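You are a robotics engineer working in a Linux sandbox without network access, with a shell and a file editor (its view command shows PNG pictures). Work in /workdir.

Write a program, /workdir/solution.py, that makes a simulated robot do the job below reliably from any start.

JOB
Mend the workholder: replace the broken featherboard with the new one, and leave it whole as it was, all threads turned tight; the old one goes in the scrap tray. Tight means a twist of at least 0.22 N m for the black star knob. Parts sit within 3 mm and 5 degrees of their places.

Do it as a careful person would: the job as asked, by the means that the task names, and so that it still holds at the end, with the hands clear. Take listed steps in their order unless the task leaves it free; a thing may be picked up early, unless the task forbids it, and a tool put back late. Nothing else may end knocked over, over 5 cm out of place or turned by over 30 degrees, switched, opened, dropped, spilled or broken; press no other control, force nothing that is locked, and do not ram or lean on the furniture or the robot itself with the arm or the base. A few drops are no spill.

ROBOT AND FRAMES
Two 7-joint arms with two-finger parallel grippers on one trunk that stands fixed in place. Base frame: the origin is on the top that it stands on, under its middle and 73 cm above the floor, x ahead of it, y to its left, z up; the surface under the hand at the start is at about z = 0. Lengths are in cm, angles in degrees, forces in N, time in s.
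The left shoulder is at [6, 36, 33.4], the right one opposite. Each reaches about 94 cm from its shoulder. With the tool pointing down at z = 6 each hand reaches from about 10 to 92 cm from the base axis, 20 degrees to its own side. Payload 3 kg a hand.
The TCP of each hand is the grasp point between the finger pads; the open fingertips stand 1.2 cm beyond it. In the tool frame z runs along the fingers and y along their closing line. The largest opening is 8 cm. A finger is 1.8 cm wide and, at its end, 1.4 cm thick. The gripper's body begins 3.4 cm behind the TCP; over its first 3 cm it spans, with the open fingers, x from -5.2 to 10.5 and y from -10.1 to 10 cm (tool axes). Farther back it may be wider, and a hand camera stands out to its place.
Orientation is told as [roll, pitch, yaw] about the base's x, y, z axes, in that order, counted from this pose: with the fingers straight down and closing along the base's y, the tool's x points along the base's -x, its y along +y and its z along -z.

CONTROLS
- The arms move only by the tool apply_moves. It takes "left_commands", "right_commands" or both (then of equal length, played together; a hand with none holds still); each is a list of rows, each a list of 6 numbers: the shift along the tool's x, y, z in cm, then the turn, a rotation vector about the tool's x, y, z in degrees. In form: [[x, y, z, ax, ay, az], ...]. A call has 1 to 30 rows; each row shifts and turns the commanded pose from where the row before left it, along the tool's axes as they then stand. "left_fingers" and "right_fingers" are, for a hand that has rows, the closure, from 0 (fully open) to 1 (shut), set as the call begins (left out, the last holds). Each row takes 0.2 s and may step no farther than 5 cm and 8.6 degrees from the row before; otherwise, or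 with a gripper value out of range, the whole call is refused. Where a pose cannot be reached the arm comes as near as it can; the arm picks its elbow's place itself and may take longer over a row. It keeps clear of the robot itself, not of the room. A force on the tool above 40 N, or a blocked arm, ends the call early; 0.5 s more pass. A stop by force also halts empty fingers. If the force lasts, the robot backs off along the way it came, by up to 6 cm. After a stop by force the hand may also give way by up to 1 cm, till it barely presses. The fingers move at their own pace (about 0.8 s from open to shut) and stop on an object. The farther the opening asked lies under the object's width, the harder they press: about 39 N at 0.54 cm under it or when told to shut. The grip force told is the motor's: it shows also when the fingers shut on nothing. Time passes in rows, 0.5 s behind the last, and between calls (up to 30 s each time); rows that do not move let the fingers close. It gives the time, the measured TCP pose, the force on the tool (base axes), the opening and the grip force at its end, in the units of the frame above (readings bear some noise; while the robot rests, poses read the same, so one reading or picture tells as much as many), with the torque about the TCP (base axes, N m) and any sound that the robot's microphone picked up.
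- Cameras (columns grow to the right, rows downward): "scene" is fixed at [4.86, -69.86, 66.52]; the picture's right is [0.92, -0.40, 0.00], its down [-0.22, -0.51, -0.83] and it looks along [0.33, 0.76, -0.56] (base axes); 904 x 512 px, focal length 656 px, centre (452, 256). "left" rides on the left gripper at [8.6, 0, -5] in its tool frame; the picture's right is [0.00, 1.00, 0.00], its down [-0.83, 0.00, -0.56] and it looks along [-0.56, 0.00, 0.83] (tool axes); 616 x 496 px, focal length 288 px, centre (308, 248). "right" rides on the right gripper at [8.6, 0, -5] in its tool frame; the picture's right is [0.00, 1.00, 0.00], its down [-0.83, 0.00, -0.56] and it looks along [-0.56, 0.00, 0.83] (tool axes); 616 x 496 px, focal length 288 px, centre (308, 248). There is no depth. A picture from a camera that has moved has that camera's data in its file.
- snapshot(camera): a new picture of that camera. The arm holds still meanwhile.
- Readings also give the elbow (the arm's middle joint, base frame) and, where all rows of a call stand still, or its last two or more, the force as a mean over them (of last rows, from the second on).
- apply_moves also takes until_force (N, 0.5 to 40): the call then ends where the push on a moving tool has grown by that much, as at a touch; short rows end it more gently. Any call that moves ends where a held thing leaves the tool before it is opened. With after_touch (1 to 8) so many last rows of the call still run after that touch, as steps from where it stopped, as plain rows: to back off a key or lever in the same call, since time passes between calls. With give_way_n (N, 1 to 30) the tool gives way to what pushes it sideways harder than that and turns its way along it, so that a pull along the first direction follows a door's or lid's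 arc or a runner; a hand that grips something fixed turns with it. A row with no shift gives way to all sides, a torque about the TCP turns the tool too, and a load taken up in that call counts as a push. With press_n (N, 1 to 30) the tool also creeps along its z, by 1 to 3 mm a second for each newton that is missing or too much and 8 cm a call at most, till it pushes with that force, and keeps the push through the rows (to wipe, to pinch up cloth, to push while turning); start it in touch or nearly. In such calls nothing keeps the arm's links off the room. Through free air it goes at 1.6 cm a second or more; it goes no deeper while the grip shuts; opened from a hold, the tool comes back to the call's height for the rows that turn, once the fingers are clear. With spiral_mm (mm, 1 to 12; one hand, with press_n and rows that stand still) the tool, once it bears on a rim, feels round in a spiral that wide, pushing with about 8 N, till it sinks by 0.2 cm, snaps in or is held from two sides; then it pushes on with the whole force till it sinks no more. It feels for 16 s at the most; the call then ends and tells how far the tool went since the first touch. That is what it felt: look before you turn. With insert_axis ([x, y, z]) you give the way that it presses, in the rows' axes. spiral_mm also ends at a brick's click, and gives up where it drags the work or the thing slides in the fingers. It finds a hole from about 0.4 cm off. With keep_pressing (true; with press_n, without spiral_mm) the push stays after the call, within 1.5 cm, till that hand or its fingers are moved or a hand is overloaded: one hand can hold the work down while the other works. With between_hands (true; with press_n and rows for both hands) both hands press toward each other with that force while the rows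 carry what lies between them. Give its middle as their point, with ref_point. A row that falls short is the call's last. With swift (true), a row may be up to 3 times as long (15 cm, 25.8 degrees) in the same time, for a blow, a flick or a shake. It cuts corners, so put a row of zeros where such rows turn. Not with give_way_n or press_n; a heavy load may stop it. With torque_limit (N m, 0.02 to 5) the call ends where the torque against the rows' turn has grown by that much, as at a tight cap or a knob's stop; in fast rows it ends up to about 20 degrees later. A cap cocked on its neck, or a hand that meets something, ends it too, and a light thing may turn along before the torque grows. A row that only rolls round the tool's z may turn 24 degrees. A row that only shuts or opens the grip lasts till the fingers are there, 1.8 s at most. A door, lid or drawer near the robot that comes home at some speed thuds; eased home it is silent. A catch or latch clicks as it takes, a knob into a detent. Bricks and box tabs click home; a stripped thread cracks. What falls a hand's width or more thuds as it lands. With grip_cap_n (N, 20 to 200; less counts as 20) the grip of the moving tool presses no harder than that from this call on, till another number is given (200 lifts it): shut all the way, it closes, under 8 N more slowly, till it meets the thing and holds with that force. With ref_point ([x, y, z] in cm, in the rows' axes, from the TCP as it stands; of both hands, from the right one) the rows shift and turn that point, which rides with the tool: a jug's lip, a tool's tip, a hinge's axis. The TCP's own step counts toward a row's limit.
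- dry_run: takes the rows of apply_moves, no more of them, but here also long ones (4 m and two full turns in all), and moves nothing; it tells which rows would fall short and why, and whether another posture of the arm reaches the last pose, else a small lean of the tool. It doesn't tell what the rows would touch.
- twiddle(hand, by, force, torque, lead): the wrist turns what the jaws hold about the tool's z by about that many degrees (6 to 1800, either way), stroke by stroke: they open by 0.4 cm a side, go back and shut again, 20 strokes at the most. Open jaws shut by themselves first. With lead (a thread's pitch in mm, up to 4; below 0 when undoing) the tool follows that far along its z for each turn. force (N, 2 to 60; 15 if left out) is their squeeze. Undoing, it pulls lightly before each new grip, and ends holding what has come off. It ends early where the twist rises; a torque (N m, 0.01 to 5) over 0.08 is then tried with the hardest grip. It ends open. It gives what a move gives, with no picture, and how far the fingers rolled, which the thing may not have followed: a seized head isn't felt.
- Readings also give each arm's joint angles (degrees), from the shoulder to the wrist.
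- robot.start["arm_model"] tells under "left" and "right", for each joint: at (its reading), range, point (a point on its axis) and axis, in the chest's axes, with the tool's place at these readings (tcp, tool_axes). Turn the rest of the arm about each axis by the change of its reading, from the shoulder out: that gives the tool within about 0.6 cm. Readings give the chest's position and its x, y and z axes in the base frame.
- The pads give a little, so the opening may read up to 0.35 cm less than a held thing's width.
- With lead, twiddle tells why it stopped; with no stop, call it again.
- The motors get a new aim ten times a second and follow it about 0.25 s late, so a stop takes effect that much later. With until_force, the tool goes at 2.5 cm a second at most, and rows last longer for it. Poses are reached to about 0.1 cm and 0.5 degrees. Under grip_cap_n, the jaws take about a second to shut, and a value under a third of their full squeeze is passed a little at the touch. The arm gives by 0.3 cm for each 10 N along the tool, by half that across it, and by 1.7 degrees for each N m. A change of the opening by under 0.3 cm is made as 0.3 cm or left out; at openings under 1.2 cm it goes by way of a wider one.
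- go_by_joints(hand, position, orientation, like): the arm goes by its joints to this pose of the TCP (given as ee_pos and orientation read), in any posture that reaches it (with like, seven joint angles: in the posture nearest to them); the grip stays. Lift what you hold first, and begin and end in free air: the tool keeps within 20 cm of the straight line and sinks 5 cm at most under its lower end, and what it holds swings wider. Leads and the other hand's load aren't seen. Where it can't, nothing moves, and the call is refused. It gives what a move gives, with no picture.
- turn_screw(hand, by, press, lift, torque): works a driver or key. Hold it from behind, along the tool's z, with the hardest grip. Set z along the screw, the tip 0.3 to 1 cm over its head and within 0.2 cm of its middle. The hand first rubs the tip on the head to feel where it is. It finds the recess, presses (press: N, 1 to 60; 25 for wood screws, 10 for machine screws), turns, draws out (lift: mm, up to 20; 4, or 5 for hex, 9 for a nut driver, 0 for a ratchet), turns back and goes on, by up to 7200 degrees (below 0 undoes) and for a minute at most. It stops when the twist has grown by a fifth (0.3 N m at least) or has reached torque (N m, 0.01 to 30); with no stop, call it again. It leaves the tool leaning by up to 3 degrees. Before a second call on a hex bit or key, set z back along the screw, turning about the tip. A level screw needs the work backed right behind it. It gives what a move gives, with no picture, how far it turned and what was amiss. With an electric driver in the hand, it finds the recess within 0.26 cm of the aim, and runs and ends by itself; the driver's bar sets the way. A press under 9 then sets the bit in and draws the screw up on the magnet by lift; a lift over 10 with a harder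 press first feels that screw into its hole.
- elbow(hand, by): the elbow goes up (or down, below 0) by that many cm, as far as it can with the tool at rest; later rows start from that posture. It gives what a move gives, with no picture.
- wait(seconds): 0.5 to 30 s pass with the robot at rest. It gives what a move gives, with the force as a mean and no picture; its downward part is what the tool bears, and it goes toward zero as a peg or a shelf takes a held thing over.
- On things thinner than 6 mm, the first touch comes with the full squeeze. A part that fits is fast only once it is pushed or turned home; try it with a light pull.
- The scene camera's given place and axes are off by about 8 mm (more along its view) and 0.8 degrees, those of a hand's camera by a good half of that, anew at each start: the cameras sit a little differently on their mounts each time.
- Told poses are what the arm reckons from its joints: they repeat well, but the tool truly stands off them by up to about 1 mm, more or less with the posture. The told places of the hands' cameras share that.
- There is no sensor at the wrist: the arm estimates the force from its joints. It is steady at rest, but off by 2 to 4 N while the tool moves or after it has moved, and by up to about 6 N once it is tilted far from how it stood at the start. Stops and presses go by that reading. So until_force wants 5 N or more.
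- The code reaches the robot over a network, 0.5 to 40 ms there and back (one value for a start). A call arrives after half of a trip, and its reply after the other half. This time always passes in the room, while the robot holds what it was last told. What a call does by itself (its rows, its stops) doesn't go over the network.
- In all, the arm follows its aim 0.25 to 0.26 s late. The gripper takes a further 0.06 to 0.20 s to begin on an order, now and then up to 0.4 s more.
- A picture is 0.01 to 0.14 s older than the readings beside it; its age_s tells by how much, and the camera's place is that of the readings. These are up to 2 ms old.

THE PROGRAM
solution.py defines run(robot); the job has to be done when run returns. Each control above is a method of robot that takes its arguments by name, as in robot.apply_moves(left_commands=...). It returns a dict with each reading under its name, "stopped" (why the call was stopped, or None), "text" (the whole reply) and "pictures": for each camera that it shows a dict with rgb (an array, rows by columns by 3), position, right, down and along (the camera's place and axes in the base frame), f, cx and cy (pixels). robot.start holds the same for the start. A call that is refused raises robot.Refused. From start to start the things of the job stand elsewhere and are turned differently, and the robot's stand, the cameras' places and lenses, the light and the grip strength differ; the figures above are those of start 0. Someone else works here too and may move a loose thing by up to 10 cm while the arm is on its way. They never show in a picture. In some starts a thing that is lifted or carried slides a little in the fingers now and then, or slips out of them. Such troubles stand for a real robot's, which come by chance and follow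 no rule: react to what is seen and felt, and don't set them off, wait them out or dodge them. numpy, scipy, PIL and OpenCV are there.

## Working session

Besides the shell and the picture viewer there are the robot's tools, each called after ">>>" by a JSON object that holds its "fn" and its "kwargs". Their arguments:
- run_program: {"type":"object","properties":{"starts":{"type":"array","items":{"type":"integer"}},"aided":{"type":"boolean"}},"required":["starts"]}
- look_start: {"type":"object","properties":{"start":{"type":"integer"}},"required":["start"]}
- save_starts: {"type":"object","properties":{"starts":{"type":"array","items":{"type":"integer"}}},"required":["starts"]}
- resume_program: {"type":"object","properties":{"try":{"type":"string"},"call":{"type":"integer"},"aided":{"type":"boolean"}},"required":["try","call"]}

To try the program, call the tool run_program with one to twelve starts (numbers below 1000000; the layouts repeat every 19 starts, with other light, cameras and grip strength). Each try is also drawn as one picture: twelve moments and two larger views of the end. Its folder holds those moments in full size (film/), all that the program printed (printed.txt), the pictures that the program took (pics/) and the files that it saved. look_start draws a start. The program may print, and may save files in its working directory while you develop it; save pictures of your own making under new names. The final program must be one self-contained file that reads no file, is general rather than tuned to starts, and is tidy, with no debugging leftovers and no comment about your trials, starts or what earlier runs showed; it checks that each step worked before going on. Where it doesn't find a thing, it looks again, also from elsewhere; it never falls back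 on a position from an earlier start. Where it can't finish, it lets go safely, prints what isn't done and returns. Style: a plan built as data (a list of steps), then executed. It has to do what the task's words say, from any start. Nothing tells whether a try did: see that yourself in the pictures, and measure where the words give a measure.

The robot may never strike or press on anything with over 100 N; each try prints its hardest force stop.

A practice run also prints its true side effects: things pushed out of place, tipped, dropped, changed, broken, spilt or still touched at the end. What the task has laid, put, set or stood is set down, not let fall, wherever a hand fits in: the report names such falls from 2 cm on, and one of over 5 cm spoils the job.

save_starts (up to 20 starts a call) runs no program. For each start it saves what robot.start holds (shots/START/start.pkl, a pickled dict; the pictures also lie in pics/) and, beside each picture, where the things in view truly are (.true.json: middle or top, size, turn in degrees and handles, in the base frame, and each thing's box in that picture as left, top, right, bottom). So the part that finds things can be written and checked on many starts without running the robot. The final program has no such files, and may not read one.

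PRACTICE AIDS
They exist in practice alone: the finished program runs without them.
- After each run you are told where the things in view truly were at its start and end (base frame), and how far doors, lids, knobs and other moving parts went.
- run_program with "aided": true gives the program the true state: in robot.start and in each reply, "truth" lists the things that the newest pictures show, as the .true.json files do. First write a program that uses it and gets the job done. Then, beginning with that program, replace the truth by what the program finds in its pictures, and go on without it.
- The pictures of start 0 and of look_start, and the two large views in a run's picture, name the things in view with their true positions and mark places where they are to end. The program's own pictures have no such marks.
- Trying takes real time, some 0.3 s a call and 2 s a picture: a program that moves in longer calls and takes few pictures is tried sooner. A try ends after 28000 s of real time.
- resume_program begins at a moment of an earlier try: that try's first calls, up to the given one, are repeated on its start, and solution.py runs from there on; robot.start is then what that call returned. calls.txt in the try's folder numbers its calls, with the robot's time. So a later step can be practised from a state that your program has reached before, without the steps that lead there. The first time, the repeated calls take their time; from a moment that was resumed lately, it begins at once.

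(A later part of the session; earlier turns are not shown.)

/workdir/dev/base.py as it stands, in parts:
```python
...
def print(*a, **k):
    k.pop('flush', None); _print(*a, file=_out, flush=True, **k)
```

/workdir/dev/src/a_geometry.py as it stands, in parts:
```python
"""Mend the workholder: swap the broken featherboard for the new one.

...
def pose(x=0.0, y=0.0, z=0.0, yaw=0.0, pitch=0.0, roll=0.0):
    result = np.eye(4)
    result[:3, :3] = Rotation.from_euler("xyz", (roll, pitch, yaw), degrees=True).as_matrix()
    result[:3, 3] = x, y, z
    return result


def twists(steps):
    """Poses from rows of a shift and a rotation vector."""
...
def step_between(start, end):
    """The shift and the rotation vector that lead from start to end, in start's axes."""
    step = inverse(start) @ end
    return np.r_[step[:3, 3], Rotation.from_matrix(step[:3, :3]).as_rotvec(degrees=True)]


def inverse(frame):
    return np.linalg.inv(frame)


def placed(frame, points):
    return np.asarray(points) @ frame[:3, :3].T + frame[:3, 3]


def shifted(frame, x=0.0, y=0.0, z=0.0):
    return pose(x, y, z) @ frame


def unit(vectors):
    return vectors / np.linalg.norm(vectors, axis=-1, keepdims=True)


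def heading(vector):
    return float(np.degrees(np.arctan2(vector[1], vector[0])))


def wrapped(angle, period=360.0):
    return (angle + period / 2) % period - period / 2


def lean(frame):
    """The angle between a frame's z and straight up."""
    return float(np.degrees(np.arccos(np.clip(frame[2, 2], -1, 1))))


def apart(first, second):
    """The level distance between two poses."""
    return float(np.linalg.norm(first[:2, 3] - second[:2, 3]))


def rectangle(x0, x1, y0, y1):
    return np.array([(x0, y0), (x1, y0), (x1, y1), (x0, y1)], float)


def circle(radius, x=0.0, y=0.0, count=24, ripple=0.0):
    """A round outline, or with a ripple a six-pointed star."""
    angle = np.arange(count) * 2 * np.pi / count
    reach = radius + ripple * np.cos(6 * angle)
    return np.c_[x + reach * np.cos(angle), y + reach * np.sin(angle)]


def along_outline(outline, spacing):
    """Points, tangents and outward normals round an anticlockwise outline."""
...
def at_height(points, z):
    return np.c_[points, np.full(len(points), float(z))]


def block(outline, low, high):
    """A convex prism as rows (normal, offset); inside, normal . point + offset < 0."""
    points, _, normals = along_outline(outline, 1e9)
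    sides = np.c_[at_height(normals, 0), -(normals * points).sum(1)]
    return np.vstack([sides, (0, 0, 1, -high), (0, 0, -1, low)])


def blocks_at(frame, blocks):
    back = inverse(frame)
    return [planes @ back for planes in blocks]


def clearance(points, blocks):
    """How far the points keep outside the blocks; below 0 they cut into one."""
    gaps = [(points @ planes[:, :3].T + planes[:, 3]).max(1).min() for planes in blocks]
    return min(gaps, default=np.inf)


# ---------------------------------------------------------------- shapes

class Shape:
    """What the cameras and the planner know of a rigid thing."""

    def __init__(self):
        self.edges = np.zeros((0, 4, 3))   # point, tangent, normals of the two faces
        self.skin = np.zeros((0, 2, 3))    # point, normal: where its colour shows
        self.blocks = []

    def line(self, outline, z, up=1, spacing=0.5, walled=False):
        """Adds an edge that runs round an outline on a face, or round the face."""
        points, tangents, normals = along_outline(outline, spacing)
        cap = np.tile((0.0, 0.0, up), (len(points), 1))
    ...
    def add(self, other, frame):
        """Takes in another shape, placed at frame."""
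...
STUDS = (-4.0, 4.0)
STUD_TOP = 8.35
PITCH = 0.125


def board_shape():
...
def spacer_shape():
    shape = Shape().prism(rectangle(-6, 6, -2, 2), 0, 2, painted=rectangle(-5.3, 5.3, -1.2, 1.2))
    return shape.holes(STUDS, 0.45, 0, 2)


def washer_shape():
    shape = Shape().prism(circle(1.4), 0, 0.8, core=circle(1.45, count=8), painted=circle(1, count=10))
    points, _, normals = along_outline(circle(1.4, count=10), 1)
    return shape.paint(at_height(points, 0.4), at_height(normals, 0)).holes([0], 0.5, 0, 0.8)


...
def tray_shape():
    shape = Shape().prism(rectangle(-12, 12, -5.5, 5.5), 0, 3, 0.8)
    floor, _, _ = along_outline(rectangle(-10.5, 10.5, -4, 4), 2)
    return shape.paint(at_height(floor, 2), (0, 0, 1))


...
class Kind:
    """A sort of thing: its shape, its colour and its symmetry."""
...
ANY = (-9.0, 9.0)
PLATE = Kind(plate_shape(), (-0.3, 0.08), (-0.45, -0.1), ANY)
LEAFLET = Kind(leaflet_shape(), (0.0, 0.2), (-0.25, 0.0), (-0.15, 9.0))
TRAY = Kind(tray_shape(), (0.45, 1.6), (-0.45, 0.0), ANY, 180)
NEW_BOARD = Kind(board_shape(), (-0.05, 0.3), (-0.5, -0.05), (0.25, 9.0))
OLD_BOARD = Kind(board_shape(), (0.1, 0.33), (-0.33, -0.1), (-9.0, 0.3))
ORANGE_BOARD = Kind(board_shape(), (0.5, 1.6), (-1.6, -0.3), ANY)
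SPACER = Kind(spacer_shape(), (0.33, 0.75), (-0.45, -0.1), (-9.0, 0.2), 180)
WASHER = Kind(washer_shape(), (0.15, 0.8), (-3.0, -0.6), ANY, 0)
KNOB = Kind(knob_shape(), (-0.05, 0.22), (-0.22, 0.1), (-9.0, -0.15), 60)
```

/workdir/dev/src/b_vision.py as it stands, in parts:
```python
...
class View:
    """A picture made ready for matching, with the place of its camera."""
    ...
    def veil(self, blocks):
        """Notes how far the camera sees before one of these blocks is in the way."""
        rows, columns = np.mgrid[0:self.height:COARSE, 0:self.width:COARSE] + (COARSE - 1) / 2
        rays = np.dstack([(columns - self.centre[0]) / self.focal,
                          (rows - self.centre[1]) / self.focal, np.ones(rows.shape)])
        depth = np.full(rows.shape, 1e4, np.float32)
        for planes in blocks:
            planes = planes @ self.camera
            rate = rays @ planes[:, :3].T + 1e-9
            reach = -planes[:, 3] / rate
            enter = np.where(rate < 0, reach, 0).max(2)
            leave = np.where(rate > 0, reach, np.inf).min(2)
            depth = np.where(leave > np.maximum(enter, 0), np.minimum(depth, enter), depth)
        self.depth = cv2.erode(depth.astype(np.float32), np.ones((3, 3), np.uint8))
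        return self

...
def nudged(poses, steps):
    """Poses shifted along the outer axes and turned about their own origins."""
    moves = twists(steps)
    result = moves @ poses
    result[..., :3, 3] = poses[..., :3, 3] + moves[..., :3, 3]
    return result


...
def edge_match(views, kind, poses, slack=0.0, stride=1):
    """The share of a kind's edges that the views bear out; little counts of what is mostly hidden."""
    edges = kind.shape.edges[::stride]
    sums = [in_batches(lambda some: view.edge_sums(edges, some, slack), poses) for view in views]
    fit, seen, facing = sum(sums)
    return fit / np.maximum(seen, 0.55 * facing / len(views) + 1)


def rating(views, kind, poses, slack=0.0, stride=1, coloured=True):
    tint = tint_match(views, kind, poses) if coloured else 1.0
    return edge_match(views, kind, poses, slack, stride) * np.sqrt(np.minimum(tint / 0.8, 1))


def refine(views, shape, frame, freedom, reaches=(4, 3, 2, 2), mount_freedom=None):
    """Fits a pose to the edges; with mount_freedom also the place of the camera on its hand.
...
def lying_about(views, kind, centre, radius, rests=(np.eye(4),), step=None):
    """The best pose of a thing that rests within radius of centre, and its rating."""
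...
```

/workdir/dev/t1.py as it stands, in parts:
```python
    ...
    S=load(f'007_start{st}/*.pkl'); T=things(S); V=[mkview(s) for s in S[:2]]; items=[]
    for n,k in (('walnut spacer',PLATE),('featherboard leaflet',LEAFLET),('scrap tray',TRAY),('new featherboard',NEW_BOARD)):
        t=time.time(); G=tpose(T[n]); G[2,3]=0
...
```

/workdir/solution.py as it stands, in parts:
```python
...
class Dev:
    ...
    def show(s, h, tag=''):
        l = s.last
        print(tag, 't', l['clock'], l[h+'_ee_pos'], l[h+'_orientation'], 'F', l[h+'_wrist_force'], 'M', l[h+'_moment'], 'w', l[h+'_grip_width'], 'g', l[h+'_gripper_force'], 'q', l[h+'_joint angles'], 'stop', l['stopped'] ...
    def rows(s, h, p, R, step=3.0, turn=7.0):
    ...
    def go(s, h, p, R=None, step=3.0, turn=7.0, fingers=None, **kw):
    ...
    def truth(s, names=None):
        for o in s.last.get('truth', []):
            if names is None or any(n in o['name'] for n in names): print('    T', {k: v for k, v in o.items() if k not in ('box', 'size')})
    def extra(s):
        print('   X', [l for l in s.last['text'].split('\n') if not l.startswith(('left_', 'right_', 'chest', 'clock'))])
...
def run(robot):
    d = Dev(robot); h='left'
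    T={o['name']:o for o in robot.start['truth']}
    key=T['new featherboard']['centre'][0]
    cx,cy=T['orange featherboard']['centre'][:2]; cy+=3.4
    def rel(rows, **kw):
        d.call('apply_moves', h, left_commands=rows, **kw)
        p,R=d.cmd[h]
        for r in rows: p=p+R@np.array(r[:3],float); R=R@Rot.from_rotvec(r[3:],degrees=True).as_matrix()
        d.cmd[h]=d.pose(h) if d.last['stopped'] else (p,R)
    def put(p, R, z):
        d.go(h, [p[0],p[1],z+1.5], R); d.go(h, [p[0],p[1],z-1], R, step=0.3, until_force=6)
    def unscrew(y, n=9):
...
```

View /workdir/m.png

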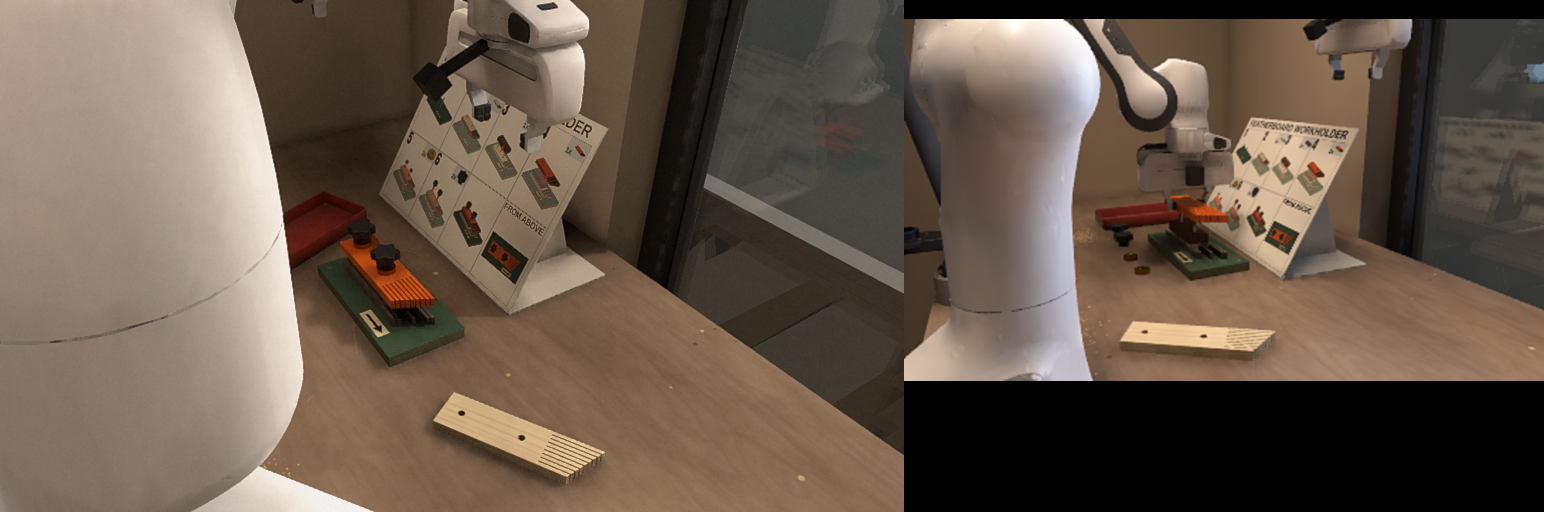

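```bash
cd /workdir && cat > dev/src/c_arm.py <<'E'


# ---------------------------------------------------------------- the arms

DOWN = pose(pitch=180)     # the tool with its fingers straight down
WRIST_BACK = 20.7          # the wrist's centre lies this far behind the TCP
WRIST_SIDE = 8.8           # and this far toward the shoulder
MIDDLE_ROLL = -45.0        # the middle of the last joint's range


class Trouble(Exception):
    """Something did not go as planned; the step may be tried again."""


def body_points():
    """Points on the gripper's body, its camera and the wrist, in tool axes."""
    layers = [at_height(np.array(list(itertools.product(np.linspace(-5.2, 4, 7), np.linspace(-10.1, 10.1, 15)))), -4.1),
              at_height(np.array(list(itertools.product(np.linspace(5, 10.5, 5), (-2.5, 0, 2.5)))), -3.4)]
    for z in (-7, -11):
        layers.append(at_height(along_outline(rectangle(-5.2, 4, -10.1, 10.1), 2.5)[0], z))
        layers.append(at_height(rectangle(6, 10.5, -2.5, 2.5), z))
    return np.vstack(layers + [at_height(circle(9, count=14), z) for z in (-14, -20, -26, -32)])


def finger_points(opening):
    thickness = ((1.2, 1.4), (0.4, 1.6), (-0.5, 1.9), (-1.5, 2.5), (-2.8, 2.8))
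    return np.array([(x, side * (opening / 2 + share * thick), z) for z, thick in thickness
                     for x in (-0.9, 0, 0.9) for share in (0, 0.5, 1) for side in (-1, 1)])


BODY = body_points()


def camera_of(picture):
    frame = pose(*picture["position"])
    frame[:3, :3] = Rotation.from_matrix(np.c_[picture["right"], picture["down"], picture["along"]]).as_matrix()
    return frame


def line_to(start, goal, stride, turn=7.5):
    """Poses on the straight way to the goal, at most a stride and a turn apart."""
    step = step_between(start, goal)
    count = int(np.ceil(max(np.linalg.norm(step[:3]) / stride, np.linalg.norm(step[3:]) / turn, 1e-6)))
    return [start @ twists(step * (i + 1) / count) for i in range(count)]


class Arm:
    """One arm with its hand and camera. The aim is the pose that it was last told."""

    def __init__(self, robot, side):
        self.robot, self.side, self.reply = robot, side, robot.start
        self.sense = 1 if side == "left" else -1
        self.shoulder = np.add(robot.start["chest position"], robot.start["arm_model"][side]["point"][1])
        self.aim = self.tool
        self.lens = inverse(self.tool) @ camera_of(robot.start["pictures"][side])
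        self.mount = np.eye(4)
        self.calibrated = False
        self.home_bearing = self.joint_like(self.tool)[1]
        self.part = None       # what the hand holds
        self.grasp = None      # and its pose in tool axes

    def read(self, name):
        return np.array(self.reply[f"{self.side}_{name}"], float)

    @property
    def tool(self):
        roll, pitch, yaw = self.read("orientation")
        return pose(*self.read("ee_pos"), yaw, pitch, roll) @ DOWN

    @property
    def opening(self):
        return float(self.read("grip_width"))

    def joint_like(self, tool):
        """Radius, bearing and height from the shoulder, the last joint's roll, and the tool's tilt."""
        offset = tool[:2, 3] - self.shoulder[:2]
        tilt = np.cross((0, 0, -1), tool[:3, 2])
        tilt *= np.arccos(np.clip(-tool[2, 2], -1, 1)) / max(np.linalg.norm(tilt), 1e-9)
        yaw = heading(-Rotation.from_rotvec(-tilt).apply(tool[:3, 0]))
        roll = MIDDLE_ROLL + wrapped(self.sense * (yaw - heading(offset)) - MIDDLE_ROLL)
        return np.array([np.linalg.norm(offset), heading(offset), tool[2, 3], roll, *np.degrees(tilt[:2])])

    def tool_at(self, radius, bearing, z, roll, tilt_x=0.0, tilt_y=0.0):
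        tool = twists((0, 0, 0, tilt_x, tilt_y, 0)) @ pose(yaw=bearing + self.sense * roll) @ DOWN
        tool[:3, 3] = placed(pose(*self.shoulder[:2], z, bearing), (radius, 0, 0))
        return tool

    def stretch(self, tool):
        """0 where the arm reaches with ease, 1 at its inner or outer limit."""
        wrist = placed(tool, (0, 0, -WRIST_BACK)) - self.shoulder
        side = wrist - tool[:3, 2] * (wrist @ tool[:3, 2])
        distance = np.linalg.norm(wrist - WRIST_SIDE * unit(side))
        behind = (abs(heading(wrist)) - 100) / 30
        return max(0.0, (24 - distance) / 6, (distance - 66) / 4.7, behind)

    def strain(self, tool):
        """As stretch, but also for the roll of the last joint."""
        return max(self.stretch(tool), (abs(self.joint_like(tool)[3] - MIDDLE_ROLL) - 105) / 45)

    def sweep(self, start, goal, stride):
        """Poses from start to goal on the way round the shoulder."""
        first, last = self.joint_like(start), self.joint_like(goal)
        fine = [self.tool_at(*(first + (last - first) * share)) for share in np.linspace(0, 1, 7)]
        steps = np.array([step_between(a, b) for a, b in zip(fine, fine[1:])])
        need = max(np.linalg.norm(steps[:, :3], axis=1).max() / stride, np.linalg.norm(steps[:, 3:], axis=1).max() / 8)
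        count = int(np.ceil(6 * need + 1e-6))
        return [self.tool_at(*(first + (last - first) * (i + 1) / count)) for i in range(count)]

    def call(self, control, **arguments):
        """Uses a control of this arm; gives why it stopped, or an empty string."""
        self.reply = getattr(self.robot, control)(hand=self.side, **arguments)
        self.aim = self.tool
        return self.reply["stopped"] or ""

    def follow(self, path, **options):
        """Moves through the poses; gives why it stopped, or an empty string."""
        for first in range(0, len(path), 30):
            poses = [self.aim] + list(path[first:first + 30])
            rows = [np.round(step_between(a, b), 5).tolist() for a, b in zip(poses, poses[1:])]
            self.reply = self.robot.apply_moves(**{f"{self.side}_commands": rows}, **options)
            stopped = self.reply["stopped"] or ""
            if "on the row's line" in stopped:
                way = unit(poses[-1][:3, 3] - poses[0][:3, 3] + 1e-9)
                self.aim = shifted(poses[0], *way * ((self.tool - poses[0])[:3, 3] @ way))
            elif stopped or "press_n" in options:
                self.aim = self.tool
            else:
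                self.aim = poses[-1]
            if stopped:
                return stopped
        return ""

    def glide(self, goal, stride=2.0, **options):
        return self.follow(line_to(self.aim, goal, stride), **options)

    def fingers(self, opening):
        self.follow([self.aim], **{f"{self.side}_fingers": float(np.clip(1 - opening / 8, 0, 1))})

    def raise_elbow(self):
        """Brings the elbow back up where it has swung aside."""
        outward = unit(self.tool[:2, 3] - self.shoulder[:2])
        offset = self.read("elbow")[:2] - self.shoulder[:2]
        if abs(outward[0] * offset[1] - outward[1] * offset[0]) > 10 and self.stretch(self.aim) < 0.3:
            self.call("elbow", by=20)

    def look(self, blocks=()):
        """A view from the hand's camera, in which the fingers and the blocks hide what lies behind."""
        picture = self.robot.snapshot(camera=self.side)["pictures"][self.side]
        told = camera_of(picture)
        view = View(picture, told @ self.mount)
        view.tool = told @ inverse(self.lens)
        view.fingers = blocks_at(view.tool, self.finger_blocks(self.opening))
        return view.veil(view.fingers + list(blocks))

    @staticmethod
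    def finger_blocks(opening):
        return [block(rectangle(-1.3, 1.3, *sorted((side * opening / 2, side * 14))), -4, 1.4) for side in (-1, 1)]
E
python3 - <<'E'
p='/workdir/dev/src/b_vision.py'; s=open(p).read()
print(s.count('def veil'))
E
```

```text
1
```

```bash
cd /workdir && python3 - <<'E'
p='dev/src/a_geometry.py'; s=open(p).read()
s=s.replace('''def clearance(points, blocks):
    """How far the points keep outside the blocks; below 0 they cut into one."""
    gaps = [(points @ planes[:, :3].T + planes[:, 3]).max(1).min() for planes in blocks]
    return min(gaps, default=np.inf)
''','''def clearance(points, blocks):
    """How far each set of points keeps outside the blocks; below 0 it cuts into one."""
    gap = np.inf
    for planes in blocks:
        gap = np.minimum(gap, (points @ planes[:, :3].T + planes[:, 3]).max(-1).min(-1))
    return gap


def first_hit(rays, blocks):
    """How many times its length each ray from the origin runs before it meets a block."""
    depth = np.full(rays.shape[:-1], 1e4)
    for planes in blocks:
        rate = rays @ planes[:, :3].T + 1e-9
        reach = -planes[:, 3] / rate
        enter = np.where(rate < 0, reach, 0).max(-1)
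        leave = np.where(rate > 0, reach, np.inf).min(-1)
        depth = np.where(leave > np.maximum(enter, 0), np.minimum(depth, enter), depth)
    return depth
''')
s=s.replace('''    floor, _, _ = along_outline(rectangle(-10.5, 10.5, -4, 4), 2)
''','''    walls = ((-12, 12, -5.5, -5.2), (-12, 12, 5.2, 5.5), (-12, -11.7, -5.5, 5.5), (11.7, 12, -5.5, 5.5))
    shape.blocks = [block(rectangle(*wall), 0, 3) for wall in walls]
    shape.blocks.append(block(rectangle(-12, 12, -5.5, 5.5), 0, TRAY_FLOOR))
    floor, _, _ = along_outline(rectangle(-10.5, 10.5, -4, 4), 2)
''')
s=s.replace("PITCH = 0.125\n","PITCH = 0.125\nTRAY_FLOOR = 0.4\n")
s=s.replace("WASHER = Kind(washer_shape(), (0.15, 0.8)","WASHER = Kind(washer_shape(), (0.15, 1.1)")
s=s.replace("SPACER = Kind(spacer_shape(), (0.33, 0.75), (-0.45, -0.1)","SPACER = Kind(spacer_shape(), (0.38, 0.75), (-0.55, -0.15)")
open(p,'w').write(s)
p='dev/src/b_vision.py'; s=open(p).read()
a=s.index("        depth = np.full(rows.shape"); b=s.index("        self.depth = cv2.erode")
s=s[:a]+"        depth = first_hit(rays, blocks_at(inverse(self.camera), blocks))\n"+s[b:]
open(p,'w').write(s)
p='dev/src/c_arm.py'; s=open(p).read()
s=s.replace('''    def raise_elbow(self):''','''    def settle(self):
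        """In free air, lets the reading correct the aim; tells whether the hand got there."""
        miss = step_between(self.aim, self.tool)
        self.aim = self.aim @ twists(0.4 * miss)
        return np.linalg.norm(miss[:3]) < 1.0 and np.linalg.norm(miss[3:]) < 4

    def raise_elbow(self):''')
s=s.replace('''    @staticmethod
    def finger_blocks(opening):
        return [block(rectangle(-1.3, 1.3, *sorted((side * opening / 2, side * 14))), -4, 1.4) for side in (-1, 1)]
''','''    def share_in_sight(self, tool, points, blocks):
        """The share of the points that the camera would see from this pose."""
        camera = tool @ self.lens
        rays = placed(inverse(camera), points)
        picture = self.robot.start["pictures"][self.side]
        framed = (np.abs(rays[:, :2]) * picture["f"] < 0.93 * rays[:, 2:] * (picture["cx"], picture["cy"])).all(1)
        blocks = blocks_at(inverse(camera), blocks + self.in_the_way(tool))
        return float((framed & (first_hit(rays, blocks) > 0.95)).mean())

    def in_the_way(self, tool, with_part=True):
        """The blocks of the fingers and of what they hold, as far as they hide things from the camera."""
        blocks = [block(rectangle(-1.3, 1.3, *sorted((side * self.opening / 2, side * 14))), -4, 1.4)
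                  for side in (-1, 1)]
        if self.part and with_part:
            blocks += blocks_at(self.grasp, self.part.kind.shape.blocks)
        return blocks_at(tool, blocks)
''')
s=s.replace('''        view.tool = told @ inverse(self.lens)
        view.fingers = blocks_at(view.tool, self.finger_blocks(self.opening))
        return view.veil(view.fingers + list(blocks))
''','''        view.tool = told @ inverse(self.lens)
        view.own = self.in_the_way(view.tool, with_part)
        return view.veil(view.own + list(blocks))
''').replace("def look(self, blocks=()):","def look(self, blocks=(), with_part=True):")
open(p,'w').write(s)
E
cat > dev/src/d_job.py <<'E'


# ---------------------------------------------------------------- the things of the job

HOVER = 13.5             # height of the TCP between moves, clear of the whole stack
LOWEST_OVER_STUDS = 3.97  # any lower, and the gripper's body meets the studs
NO_WAY = 100.0           # the cost of what cannot be done
FOUND = 0.55             # the rating from which a thing counts as seen


@dataclass(eq=False)
class Thing:
    """Something on the table, with its pose as last seen."""
    name: str
    kind: Kind
    frame: np.ndarray = None

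    def blocks(self):
        return [] if self.frame is None else blocks_at(self.frame, self.kind.shape.blocks)


@dataclass(eq=False)
class Part(Thing):
    """A part of the workholder, and how the fingers take it."""
    seat: np.ndarray = None   # its place in the workholder's frame
    width: float = 0.0        # between the pads
    middle: float = 0.0       # height of the middle of the gripped faces
    hold: float = 0.0         # height of the TCP in the grip
    turns: int = 2            # how many ways round it can be gripped
    shifts: tuple = (0.0,)    # where along its x it can be gripped
    seated: bool = True


def make_parts():
    board = dict(width=5.4, middle=0.7, shifts=(0.0, 2.0, 4.0, -2.0, -4.0))
    parts = [
        Part("broken featherboard", OLD_BOARD, seat=pose(z=1.8), hold=1.75, **board),
        Part("new featherboard", NEW_BOARD, seat=pose(z=1.8), hold=1.75, seated=False, **board),
        Part("spacer", SPACER, seat=pose(z=3.2), width=4.0, middle=1.0, hold=1.6, shifts=(0.0, 3.0, -3.0)),
        Part("orange featherboard", ORANGE_BOARD, seat=pose(z=5.2), hold=1.4, **board),
    ]
    for end, x in zip(("rear", "front"), STUDS):
        parts.append(Part(f"{end} washer", WASHER, seat=pose(x, z=6.6), width=2.8, middle=0.4, hold=1.35, turns=24))
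        parts.append(Part(f"{end} knob", KNOB, seat=pose(x, z=7.4), width=3.8, middle=2.05, hold=2.2, turns=6))
    return {part.name: part for part in parts}


STUD_BLOCKS = [block(rectangle(x - 0.8, x + 0.8, -0.8, 0.8), 0, STUD_TOP) for x in STUDS]
FULL_STACK = [block(rectangle(-6.5, 13.4, -2.7, 2.7), 0, 6.6), block(rectangle(-6.2, 6.2, -2.2, 2.2), 0, 10.1)]
TRUNK = [block(circle(7, count=8), 0, 100)]
ASSEMBLY = Kind(Shape().add(PLATE.shape, pose()).add(ORANGE_BOARD.shape, pose(z=5.2)), ANY, ANY, ANY)


def hovering(tool):
    return shifted(tool, z=max(HOVER - tool[2, 3], 2.0))


def turned(frame, pivot, yaw, z=0.0):
    """A pose turned about the upright line through pivot, and raised."""
    return pose(*pivot[:2], z, yaw) @ pose(*-np.asarray(pivot[:2])) @ frame


def grid(*ranges):
    return np.array(list(itertools.product(*ranges)), float)


def span(reach, step):
    return np.arange(-reach, reach + step / 2, step)


def cheapest(options, extra):
    """The option for which its own cost, listed with it in rising order, plus extra is least."""
    best = (NO_WAY, None)
    for cost, option in options:
        if cost >= best[0]:
            break
        best = min(best, (cost + extra(option), option), key=lambda pair: pair[0])
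    return best


class Scene:
    """Where everything is, and where the hands can go."""

    def __init__(self, arms):
        self.arms = arms
        self.plate = Thing("workholder", PLATE)
        self.leaflet = Thing("leaflet", LEAFLET)
        self.tray = Thing("scrap tray", TRAY)
        self.parts = make_parts()

    def seat(self, part):
        return self.plate.frame @ part.seat

    def seat_parts(self):
        for part in self.parts.values():
            if part.seated:
                part.frame = self.seat(part)

    def blocks(self, but=None, workholder=True):
        """The blocks of everything on the table, but for one thing and perhaps the workholder."""
        held = [arm.part for arm in self.arms]
        things = [self.leaflet, self.tray] + [part for part in self.parts.values() if workholder or not part.seated]
        blocks = [planes for thing in things if thing is not but and thing not in held for planes in thing.blocks()]
        if workholder and self.plate.frame is not None and but is not self.plate:
            blocks += self.plate.blocks() + blocks_at(self.plate.frame, STUD_BLOCKS)
        return blocks

    def robot_blocks(self, arm):
        """What of the robot itself this arm has to keep away from."""
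        blocks = list(TRUNK)
        for other in self.arms:
            blocks.append(block(circle(9 if other is arm else 11, *other.shoulder[:2], 8), 0, 45))
            if other is not arm:
                blocks.append(block(circle(12, *other.aim[:2, 3], 8), other.aim[2, 3] - 2, 100))
        return blocks

    @staticmethod
    def hindrance(arm, tool, opening, blocks):
        """The cost of having the hand at a pose and right above it: 0 if easy, NO_WAY if it cannot be."""
        above = hovering(tool)
        strain = max(arm.strain(tool), arm.strain(above))
        if strain > 1:
            return NO_WAY
        body = placed(tool, BODY)
        fingers = placed(tool, finger_points(opening))
        body_gap = min(clearance(np.vstack([body, placed(above, BODY)]), blocks), body[:, 2].min())
        finger_gap = clearance(fingers, blocks)
        if body_gap < 0.2 or finger_gap < -0.3 or fingers[:, 2].min() < 0.1:
            return NO_WAY
        return 4 * strain ** 2 + 2 * max(0, 2 - body_gap) + 6 * max(0, 0.6 - finger_gap)

    def hindrance_at(self, arm, part, frame, grasp, on_studs, more=()):
        """The cost of having the part at frame with this grasp, the fingers open round it."""
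        blocks = self.blocks(part, not on_studs) + self.robot_blocks(arm) + list(more)
        return self.hindrance(arm, frame @ inverse(grasp), part.width + 1.2, blocks)

    @staticmethod
    def grasps(part, on_studs):
        """The poses that the part can have in the tool's axes, with their costs."""
        options = []
        for turn, x, tilt, back in grid(range(part.turns), part.shifts, (0, 15, -15, 30, -30), (0, 0.3)):
            yaw = 360 * turn / part.turns
            tool = pose(x, 0, part.middle, yaw) @ pose(pitch=180 + tilt) @ pose(z=part.middle - part.hold - back)
            reverse = part.kind.period == 360 and turn == 1
            if not (on_studs and (x or tilt or back)):
                options.append((0.4 * abs(x) + 0.15 * abs(tilt) + 3 * back + 0.7 * reverse, inverse(tool)))
        return sorted(options, key=lambda option: option[0])

    def holds(self, part, frame, on_studs):
        """The ways to take the part at frame: (cost, arm, grasp), the best first."""
        options = []
        for own, grasp in self.grasps(part, on_studs):
            if options and own > min(option[0] for option in options) + 5:
                break
            for arm in self.arms:
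                cost = own + 1.5 * (not arm.calibrated) + self.hindrance_at(arm, part, frame, grasp, on_studs)
                if cost < NO_WAY:
                    options.append((cost, arm, grasp))
        return sorted(options, key=lambda option: option[0])

    def places(self, part, target):
        """The poses at which the part may end on the studs, in the tray or on the table, with their costs."""
        if target == "studs":
            step = 15 if part.turns > 2 else part.kind.period
            return [(0.0, self.seat(part) @ pose(yaw=yaw)) for yaw in np.arange(0, 360, step)]
        if target == "tray":
            return [(abs(x), self.tray.frame @ pose(x, yaw=yaw) @ pose(-3.43, z=TRAY_FLOOR))
                    for x in (0, 1, -1) for yaw in (0, 180)]
        spots = grid(span(35, 2.5) + 3.5, span(35, 2.5), [0], [0], [0], np.arange(0, 360, 30))
        frames = self.plate.frame @ twists(spots[np.hypot(spots[:, 0] - 3.5, spots[:, 1]) < 36])
        outline = part.kind.shape.edges[::5, 0]
        points = outline @ frames[:, :3, :3].transpose(0, 2, 1) + frames[:, None, :3, 3]
        gap = clearance(points, self.blocks(part) + self.robot_blocks(None))
        local = inverse(self.plate.frame) @ frames
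        costs = (0.06 * np.linalg.norm(local[:, :2, 3], axis=1) + 0.3 * np.abs(local[:, 1, 0])
                 + 0.1 * np.maximum(local[:, 1, 3], 0) + np.maximum(5 - gap, 0))
        return [(costs[i], frames[i]) for i in np.argsort(costs) if gap[i] > 3]

    def berth(self, arm, part, grasp, target, places):
        """The best of the places for a part held with this grasp, and its cost."""
        more = [] if target == "studs" else blocks_at(self.plate.frame, FULL_STACK)
        return cheapest(places, lambda frame: self.hindrance_at(arm, part, frame, grasp, target == "studs", more))

    def direct(self, part, holds, target, places):
        """The best of the holds for taking the part straight to one of the places: (cost, (arm, grasp))."""
        options = [(cost, (arm, grasp)) for cost, arm, grasp in holds]
        return cheapest(options, lambda hold: self.berth(hold[0], part, hold[1], target, places)[0])

    def route(self, part, target):
        """The arm and grasp to take the part with, and where to put it down on the way, if that is needed."""
        holds, places = self.holds(part, part.frame, part.seated), self.places(part, target)
        cost, hold = self.direct(part, holds, target, places)
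        if target == "table" or cost < 6:
            return hold, None

        def by_way_of(frame):
            first = self.direct(part, holds[:6], "table", [(0.0, frame)])[0]
            return first if first >= NO_WAY else first + self.direct(
                part, self.holds(part, frame, False), target, places)[0]

        longer, stopover = cheapest(self.places(part, "table")[::7], by_way_of)
        if longer + 3 < cost:
            return self.direct(part, holds[:6], "table", [(0.0, stopover)])[1], stopover
        return hold, None

    def viewpoint(self, arm, thing, wish):
        """A pose near the wished one from which the hand's camera sees the thing well."""
        hiding = self.blocks(thing, workholder=thing is not self.plate)
        blocks = self.blocks() + self.robot_blocks(arm)
        points = thing.kind.shape.points(thing.frame)
        points = points[points[:, 2] > points[:, 2].mean() - 0.01][::3]
        moves = grid((0, 5, -5, 10, -10, 17, -17), (0, 5, -5, 10, -10, 17, -17), (0, 6, 14), (0, 40, -40, 90, -90, 180))
        costs = 0.1 * np.linalg.norm(moves[:, :3], axis=1) + 0.01 * np.abs(moves[:, 3])
        options = ((costs[i], shifted(turned(wish, wish[:3, 3], moves[i, 3]), *moves[i, :3])) for i in np.argsort(costs))
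        return cheapest(options, lambda tool: self.hindrance(arm, tool, arm.opening, blocks) + 10 * max(
            0, 0.75 - arm.share_in_sight(tool, points, hiding)))

    def path(self, arm, goal):
        """Poses that lead up, round the shoulder at the lowest clear height, and down to the goal."""
        blocks = self.blocks() + self.robot_blocks(arm)
        points = np.vstack([BODY, finger_points(arm.opening)])
        if arm.part:
            points = np.vstack([points, arm.part.kind.shape.points(arm.grasp)])
        stride = 3.0 if arm.part else 4.0
        options = []
        for height in (0, HOVER, 17, 22, 30, 38):
            start, end = (shifted(tool, z=max(height - tool[2, 3], 0)) for tool in (arm.aim, goal))
            middle = arm.sweep(start, end, stride)
            gap = min(clearance(placed(tool, points), blocks) for tool in middle)
            ends = min(clearance(placed(tool, points), blocks) for tool in (arm.aim, goal))
            rise, fall = (line_to(a, b, stride) if a[2, 3] != b[2, 3] else [] for a, b in ((arm.aim, start), (end, goal)))
            options.append((min(gap - min(ends - 0.1, 1.5), 0), -height, rise + middle + fall))
            if options[-1][0] == 0:
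                break
        return max(options, key=lambda option: option[:2])[2]


# ---------------------------------------------------------------- doing the job

STROKE = 240.0       # the turn of one stroke on a knob
TIGHT = 0.5          # N m asked for at the wrist, well above the least that counts as tight
ATTEMPTS = 6


class Job:
    """The steps of the plan, and the moves that they are made of."""

    def __init__(self, robot):
        self.arms = [Arm(robot, side) for side in ("left", "right")]
        self.scene = Scene(self.arms)

    # ---- moving about

    def lookout(self, arm, swing=0.0, roll=0.0, tilt=22.0, height=56.0):
        """A pose high over the table in front of the arm's base."""
        bearing = np.radians(arm.home_bearing - arm.sense * swing)
        return arm.tool_at(36, np.degrees(bearing), height, roll, -tilt * np.sin(bearing), tilt * np.cos(bearing))

    def move(self, arm, goal):
        stopped = arm.follow(self.scene.path(arm, goal))
        if stopped or not arm.settle():
            raise Trouble(stopped or f"the {arm.side} hand fell short")

    def rest(self, arm):
        if np.linalg.norm(step_between(arm.aim, self.lookout(arm))) > 3:
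            arm.glide(shifted(arm.aim, z=max(32 - arm.aim[2, 3], 1)), 4.0)
            self.move(arm, self.lookout(arm))

    def travel(self, arm, goal):
        """Takes a hand through free air, with the other one out of the way."""
        for other in self.arms:
            if other is not arm:
                self.rest(other)
        self.move(arm, goal)
        arm.raise_elbow()

    def feel_down(self, arm, tool, stride=0.25, force=7):
        """Goes down to a pose, ready to stop at a touch; tells whether there was one."""
        stopped = arm.glide(tool, stride, until_force=force)
        self.check_grip(arm)
        return bool(stopped)

    def lift(self, arm):
        stopped = arm.glide(hovering(arm.aim), 1.0 if arm.part else 2.5)
        self.check_grip(arm)
        if stopped:
            raise Trouble(stopped)

    @staticmethod
    def check_grip(arm):
        if arm.part and ("left the" in (arm.reply["stopped"] or "") or arm.opening < arm.part.width - 1.0):
            raise Trouble(f"the {arm.part.name} left the fingers")

    # ---- looking

    def spot(self, view, thing, radius):
        """Looks for a thing in a view, at its last place and within radius of it."""
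        view.veil(view.own + self.scene.blocks(thing) + self.twins(thing))
        steps = grid(span(1.2, 0.3), span(1.2, 0.3), [0], [0], [0], span(30, 5) if thing.kind is KNOB else span(3, 1.5))
        guesses = nudged(np.tile(thing.frame, (len(steps), 1, 1)), steps)
        frame, score = search([view], thing.kind, guesses, (0.2, 0.2, 0, 0, 0, 2), (1, 1, 0, 0, 0, 5))
        if radius:
            other, better = lying_about([view], thing.kind, thing.frame[:3, 3], radius)
            if better > score + 0.05:
                return other, better, False
        return frame, score, True

    def twins(self, thing):
        """Blocks that hide the other parts of the same kind."""
        return [block(circle(other.kind.size + 0.6, *other.frame[:2, 3], 8), other.frame[2, 3], other.frame[2, 3] + 3.5)
                for other in self.scene.parts.values()
                if other.kind is thing.kind and other is not thing and other.frame is not None]

    def sight(self, arm, thing, wish, radius=13.0):
        """Looks at a thing from near the wished pose, and tells whether it is still where it was."""
        viewpoint = self.scene.viewpoint(arm, thing, wish)[1]
        if viewpoint is None:
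            raise Trouble(f"no view of the {thing.name}")
        self.travel(arm, viewpoint)
        frame, score, in_place = self.spot(arm.look(), thing, radius)
        if score < FOUND:
            if isinstance(thing, Part):
                thing.seated = False
            self.hunt(thing)
            return False
        thing.frame = frame
        if isinstance(thing, Part) and not in_place:
            thing.seated = False
        return in_place

    def hunt(self, thing):
        """Looks for a thing that is not at its place: round about first, then all over the table."""
        last = thing.frame
        for yaw in (0, 120, 240):
            wish = pose(*last[:2, 3], 26, yaw) @ DOWN
            options = [(*self.scene.viewpoint(arm, thing, wish), arm) for arm in self.free_arms()]
            cost, viewpoint, arm = min(options, key=lambda option: option[0] + 2 * (not option[2].calibrated))
            if viewpoint is not None:
                self.travel(arm, viewpoint)
                frame, score, _ = self.spot(arm.look(), thing, 30)
                if score > FOUND:
                    thing.frame = frame
                    return
        self.survey([thing])

    def free_arms(self):
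        """The arms that may move: the one that holds something, or else both."""
        return [arm for arm in self.arms if arm.part] or self.arms

    def survey(self, things=None):
        """Finds things from high above, from more and more places."""
        scene = self.scene
        missing = list(things or (scene.plate, scene.leaflet, scene.tray, scene.parts["new featherboard"]))
        views = []
        for swing, roll, tilt in ((0, 0, 22), (35, 0, 22), (0, 70, 5), (0, -70, 5), (0, 0, 0), (35, -70, 5)):
            for arm in self.free_arms():
                self.travel(arm, self.lookout(arm, swing, roll, tilt))
                views.append(arm.look())
            for thing in list(missing):
                for view in views:
                    view.veil(view.own + scene.blocks(thing) + self.twins(thing))
                found = [lying_about([view], thing.kind, np.array([40.0, 0, 0]), 85) for view in views[-2:]]
                frames = np.array([frame for frame, _ in found])
                scores = rating(views, thing.kind, frames, 0.8) * (np.array([score for _, score in found]) > FOUND)
                if scores.max() > 0.65:
                    thing.frame = frames[scores.argmax()]
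                    missing.remove(thing)
                    scene.seat_parts()
                elif thing is scene.plate:
                    break
            if not missing:
                return
        if missing != [scene.leaflet]:
            raise Trouble(f"the {missing[0].name} is nowhere to be seen")

    def calibrate(self, arm, thing, kind):
        """Measures how the camera sits on the hand, and with that the thing, from views all round it."""
        views, alone = [], []
        middle = kind.shape.points(thing.frame).mean(0)
        for turn, aside in ((90, 7), (90, -7), (0, 0), (-90, -7), (-90, 7)):
            radius, bearing = arm.joint_like(pose(*middle) @ DOWN)[:2]
            wish = arm.tool_at(radius, bearing, middle[2] + 16, MIDDLE_ROLL + turn) @ pose(-2, aside)
            viewpoint = self.scene.viewpoint(arm, thing, wish)[1]
            if viewpoint is None:
                continue
            self.travel(arm, viewpoint)
            view = arm.look(self.scene.blocks(thing))
            steps = grid(span(2, 0.5), span(2, 0.5), span(1.8, 0.6), [0], [0], [0])
            frame, score = search([view], kind, nudged(np.tile(thing.frame, (len(steps), 1, 1)), steps),
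                                  (0.3, 0.3, 0.4, 0.6, 0.6, 1.5), (1, 1, 1, 1, 1, 2), coloured=False)
            if score > FOUND:
                views.append(view)
                alone.append(frame)
        if len(views) < 4:
            raise Trouble(f"too few good views of the {thing.name}")
        frame = thing.frame @ twists(np.mean([step_between(thing.frame, one) for one in alone], 0) * (1, 1, 0, 0, 0, 1))
        mount = twists(np.mean([step_between(view.camera, frame @ inverse(one) @ view.camera)
                                for view, one in zip(views, alone)], 0))
        for view in views:
            view.camera = view.camera @ mount
        for reaches in ((8, 6, 4, 3, 2), (2, 2, 2)):
            thing.frame = frame
            self.scene.seat_parts()
            for view in views:
                view.veil(view.own + self.scene.blocks(thing))
            frame, correction = refine(views, kind.shape, frame, (1, 1, 0, 0, 0, 3), reaches, (0.6, 0.6, 1, 0.7, 0.7, 0.7))
            mount = mount @ correction
        if min(edge_match([view], kind, frame[None])[0] for view in views) < FOUND:
            raise Trouble(f"the views of the {thing.name} do not agree")
        thing.frame, arm.mount, arm.calibrated = frame, arm.mount @ mount, True
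        self.scene.seat_parts()

    def measure_workholder(self):
        scene = self.scene
        knobs = [scene.parts[f"{end} knob"] for end in ("rear", "front")]
        boards = [scene.parts["broken featherboard"]]
        costs = [sum(min([hold[0] for hold in scene.holds(part, part.frame, True) if hold[1] is arm], default=NO_WAY)
                     for part in knobs + boards) for arm in self.arms]
        self.calibrate(self.arms[int(np.argmin(costs))], scene.plate, ASSEMBLY)

    def look_in_hand(self, arm):
        """Measures how the held part sits in the fingers."""
        view = arm.look(with_part=False)
        view.camera = inverse(view.tool) @ view.camera
        for slide, swing in ((1.25, 9), (3.0, 60)):
            steps = grid(span(slide, 0.25), [0], np.arange(-0.5, slide, 0.25), [0], span(swing, 3), [0])
            grasp, score = search([view], arm.part.kind, nudged(np.tile(arm.grasp, (len(steps), 1, 1)), steps),
                                  (0.15, 0.05, 0.15, 0.5, 2, 0.5), (0.5, 0.1, 0.5, 1, 4, 1), coloured=False)
            if score > 0.62:
                break
        if score < 0.45:
            raise Trouble(f"the {arm.part.name} does not sit in the fingers as it should")
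        arm.grasp = grasp

    # ---- taking and putting

    def take(self, part, target):
        """Picks a part up for the way to its target; gives the arm and a stopover, if it needs one."""
        for _ in range(4):
            hold, stopover = self.scene.route(part, target)
            if hold is None:
                raise Trouble(f"no way to take the {part.name} to the {target}")
            arm, grasp = hold
            before = part.frame
            if not self.sight(arm, part, hovering(part.frame @ inverse(grasp))):
                continue
            if arm.calibrated:
                break
            self.calibrate(arm, part, part.kind)
        else:
            raise Trouble(f"the {part.name} is not where it was")
        if part.seated:
            part.frame = self.scene.seat(part) @ pose(yaw=heading((inverse(self.scene.seat(part)) @ part.frame)[:, 0])
                                                      * (part.kind is KNOB))
        elif part.kind is WASHER:
            part.frame = turned(part.frame, part.frame[:3, 3], heading(before[:, 0]) - heading(part.frame[:, 0]))
        tool = part.frame @ inverse(grasp)
        if part.seated:
            tool[2, 3] = max(tool[2, 3], LOWEST_OVER_STUDS)
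        self.reach_for(arm, part, tool)
        if part.seated and part.kind is KNOB:
            self.unscrew(arm, part)
        else:
            self.grip(arm, part)
        arm.part, arm.grasp, part.seated = part, inverse(arm.tool) @ part.frame, False
        self.lift(arm)
        return arm, stopover

    def reach_for(self, arm, part, tool):
        """Puts the open fingers round a part."""
        arm.fingers(min(part.width + 1.7, 8))
        self.travel(arm, hovering(tool))
        top = part.kind.shape.points(part.frame)[:, 2].max()
        near = shifted(tool, z=max(top + 1.2 + 0.8 - tool[2, 3], 0.5))
        if arm.glide(near, 1.5) or (self.feel_down(arm, tool, 0.4, 9) and arm.tool[2, 3] > tool[2, 3] + 0.3):
            raise Trouble(f"something is in the way of the {part.name}")

    @staticmethod
    def grip(arm, part):
        arm.fingers(0)
        if abs(arm.opening - part.width + 0.05) > 0.35:
            raise Trouble(f"the fingers did not get the {part.name}")

    def let_go(self, arm, gap=1.2):
        part, arm.part = arm.part, None
        part.frame = arm.tool @ arm.grasp
        arm.fingers(min(arm.opening + gap, 8))
        self.lift(arm)

    def bring_over(self, arm, target, places):
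        """Carries the held part to above the best of the places; gives that place."""
        for measured in (False, True):
            place = self.scene.berth(arm, arm.part, arm.grasp, target, places)[1]
            if place is None:
                return None
            if not measured or apart(place @ inverse(arm.grasp), arm.aim) > 2:
                self.travel(arm, hovering(place @ inverse(arm.grasp)))
                self.check_grip(arm)
            if not measured:
                self.look_in_hand(arm)
                places = [(cost + 0.05 * np.linalg.norm(step_between(place, frame)), frame) for cost, frame in places]
                places.sort(key=lambda option: option[0])
        return place

    def set_down(self, arm, target, places):
        """Lowers the held part on to one of the places till it touches, and lets go."""
        part = arm.part
        place = self.bring_over(arm, target, places)
        if place is None:
            raise Trouble(f"no place to put the {part.name} down")
        tool = place @ inverse(arm.grasp)
        arm.glide(hovering(tool), 2.0)
        arm.glide(shifted(tool, z=3.5), 1.5)
        self.check_grip(arm)
        blocked = self.feel_down(arm, shifted(tool, z=0.6), 0.5, 9)
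        if blocked or not self.feel_down(arm, shifted(tool, z=-0.7), 0.2, 6):
            self.lift(arm)
            raise Trouble(f"the {part.name} did not come to rest where it should")
        self.let_go(arm, 0.7 if target == "tray" else 1.2)
        part.frame = place

    def slide_on(self, arm):
        """Lowers the held part over the studs; a knob only on to the stud's tip."""
        part = arm.part
        place = self.bring_over(arm, "studs", self.scene.places(part, "studs"))
        if place is None:
            raise Trouble(f"the {part.name} sits too crooked in the fingers")
        seat = place @ inverse(arm.grasp)
        tip = shifted(seat, z=STUD_TOP - place[2, 3])
        arm.glide(hovering(tip), 2.0)
        arm.glide(shifted(tip, z=0.5), 0.7)
        self.check_grip(arm)
        drift = (arm.aim - arm.tool)[:2, 3]
        tip, seat = shifted(tip, *drift), shifted(seat, *drift)
        arm.glide(shifted(tip, z=0.35))
        needed = 0.08 if part.kind is KNOB else 0.5
        self.feel_down(arm, shifted(tip, z=-0.8), 0.15, 8)
        if arm.tool[2, 3] > tip[2, 3] - needed:
            arm.follow([arm.aim] * 10, press_n=10, spiral_mm=4, insert_axis=(-arm.aim[2, :3]).tolist())
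            self.check_grip(arm)
            if arm.tool[2, 3] > tip[2, 3] - needed:
                self.lift(arm)
                raise Trouble(f"the {part.name} did not go over the studs")
        if part.kind is not KNOB:
            depth = max(seat[2, 3] - 0.2, LOWEST_OVER_STUDS)
            self.feel_down(arm, shifted(arm.aim, z=min(depth - arm.aim[2, 3], -0.01)), 0.4, 15)
            if arm.tool[2, 3] > max(seat[2, 3], LOWEST_OVER_STUDS) + 0.35:
                arm.follow([arm.aim] * 10, press_n=15, give_way_n=3)

    # ---- the knobs

    def wind(self, arm, knob, yaw, per_row=24.0, threaded=True, **options):
        """Turns the hand about the knob's stud, following its thread; gives why it stopped."""
        start, count = arm.aim, int(np.ceil(abs(yaw) / per_row - 1e-6))
        axis = self.scene.seat(knob)[:3, 3]
        lead = PITCH / 360 * threaded
        path = [turned(start, axis, turn, turn * lead) for turn in np.linspace(0, yaw, count + 1)[1:]]
        stopped = arm.follow(path, **options)
        if threaded:
            done = yaw if not stopped else yaw / 2 + wrapped(heading(arm.tool[:, 0]) - heading(start[:, 0]) - yaw / 2)
            knob.frame = turned(knob.frame, axis, done, done * lead)
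        return stopped

    @staticmethod
    def turn_left(arm, way):
        """The yaw that is left to the end of a stroke, anticlockwise (way 1) or clockwise (way -1)."""
        return arm.sense * (MIDDLE_ROLL - arm.read("joint angles")[6]) + way * STROKE / 2

    def regrip(self, arm, knob, way):
        """Lets go of a knob on its stud, turns back, and takes it again across its flats."""
        arm.fingers(knob.width + 1.4)
        yaw = heading(-arm.aim[:, 0])
        yaw += wrapped(heading(knob.frame[:, 0]) - yaw, 60)
        arm.glide(pose(*knob.frame[:3, 3], yaw) @ pose(z=knob.hold) @ DOWN)
        self.wind(arm, knob, -way * 60 * np.floor(-way * self.turn_left(arm, -way) / 60 + 0.25), threaded=False)
        self.grip(arm, knob)
        knob.frame = pose(*knob.frame[:3, 3], heading(arm.aim[:, 0]))

    def on_thread(self, arm):
        """Pulls lightly at the held knob, and tells whether the thread holds it."""
        start = arm.aim
        if self.feel_down(arm, shifted(start, z=0.7), 0.15, 8) and arm.tool[2, 3] < start[2, 3] + 0.45:
            arm.glide(start)
            return True
        return False

    def unscrew(self, arm, knob):
        for _ in range(16):
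            self.regrip(arm, knob, 1)
            if self.wind(arm, knob, self.turn_left(arm, 1)):
                raise Trouble(f"the {knob.name} is stuck")
            if knob.frame[2, 3] > STUD_TOP - 0.45:
                grasp = inverse(arm.tool) @ knob.frame
                if not self.on_thread(arm):
                    knob.frame = arm.tool @ grasp
                    return
        raise Trouble(f"the {knob.name} does not come off")

    def start_thread(self, arm, knob):
        """Turns the held knob back on the stud's tip, then on till the thread has taken it."""
        arm.glide(shifted(arm.aim, *(arm.tool - arm.aim)[:2, 3]))
        knob.frame = arm.tool @ arm.grasp
        self.wind(arm, knob, self.turn_left(arm, 1), 8, threaded=False)
        self.wind(arm, knob, self.turn_left(arm, -1), 8, press_n=5, insert_axis=(-arm.aim[2, :3]).tolist())
        self.check_grip(arm)
        held = arm.tool @ arm.grasp
        if not self.on_thread(arm):
            self.lift(arm)
            raise Trouble(f"the thread did not take the {knob.name}")
        knob.frame = pose(*self.scene.seat(knob)[:2, 3], held[2, 3], heading(held[:, 0]))
        arm.part, knob.seated = None, True

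    def screw_down(self, arm, knob):
        """Runs a started knob down its stud till it bears on the washer."""
        for _ in range(16):
            self.regrip(arm, knob, -1)
            near = knob.frame[2, 3] < knob.seat[2, 3] + 0.25
            if self.wind(arm, knob, self.turn_left(arm, -1), 10 if near else 24, torque_limit=0.35 if near else 0.6):
                return
        raise Trouble(f"the {knob.name} does not come to bear")

    def twist_tight(self, arm, knob):
        for _ in range(3):
            self.regrip(arm, knob, -1)
            arm.call("twiddle", by=480, force=30, lead=10 * PITCH, torque=TIGHT)
            if "rose to the torque" in arm.reply["text"]:
                arm.fingers(knob.width + 1.4)
                self.lift(arm)
                return
            knob.frame = pose(*knob.frame[:3, 3], heading(arm.tool[:, 0]))
        raise Trouble(f"the {knob.name} does not get tight")

    # ---- the steps

    def carry(self, part, target):
        """Takes a part, if no hand has it yet, by any stopovers to above its target; gives the arm."""
        for _ in range(3):
            arm = next((arm for arm in self.arms if arm.part is part), None)
            if arm:
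                return arm
            arm, stopover = self.take(part, target)
            if stopover is not None:
                self.set_down(arm, "table", [(0.0, stopover)])
        raise Trouble(f"the {part.name} does not get to the {target}")

    def put_aside(self, part):
        self.set_down(self.carry(part, "table"), "table", self.scene.places(part, "table"))

    def scrap(self, part):
        arm, tray = self.carry(part, "tray"), self.scene.tray
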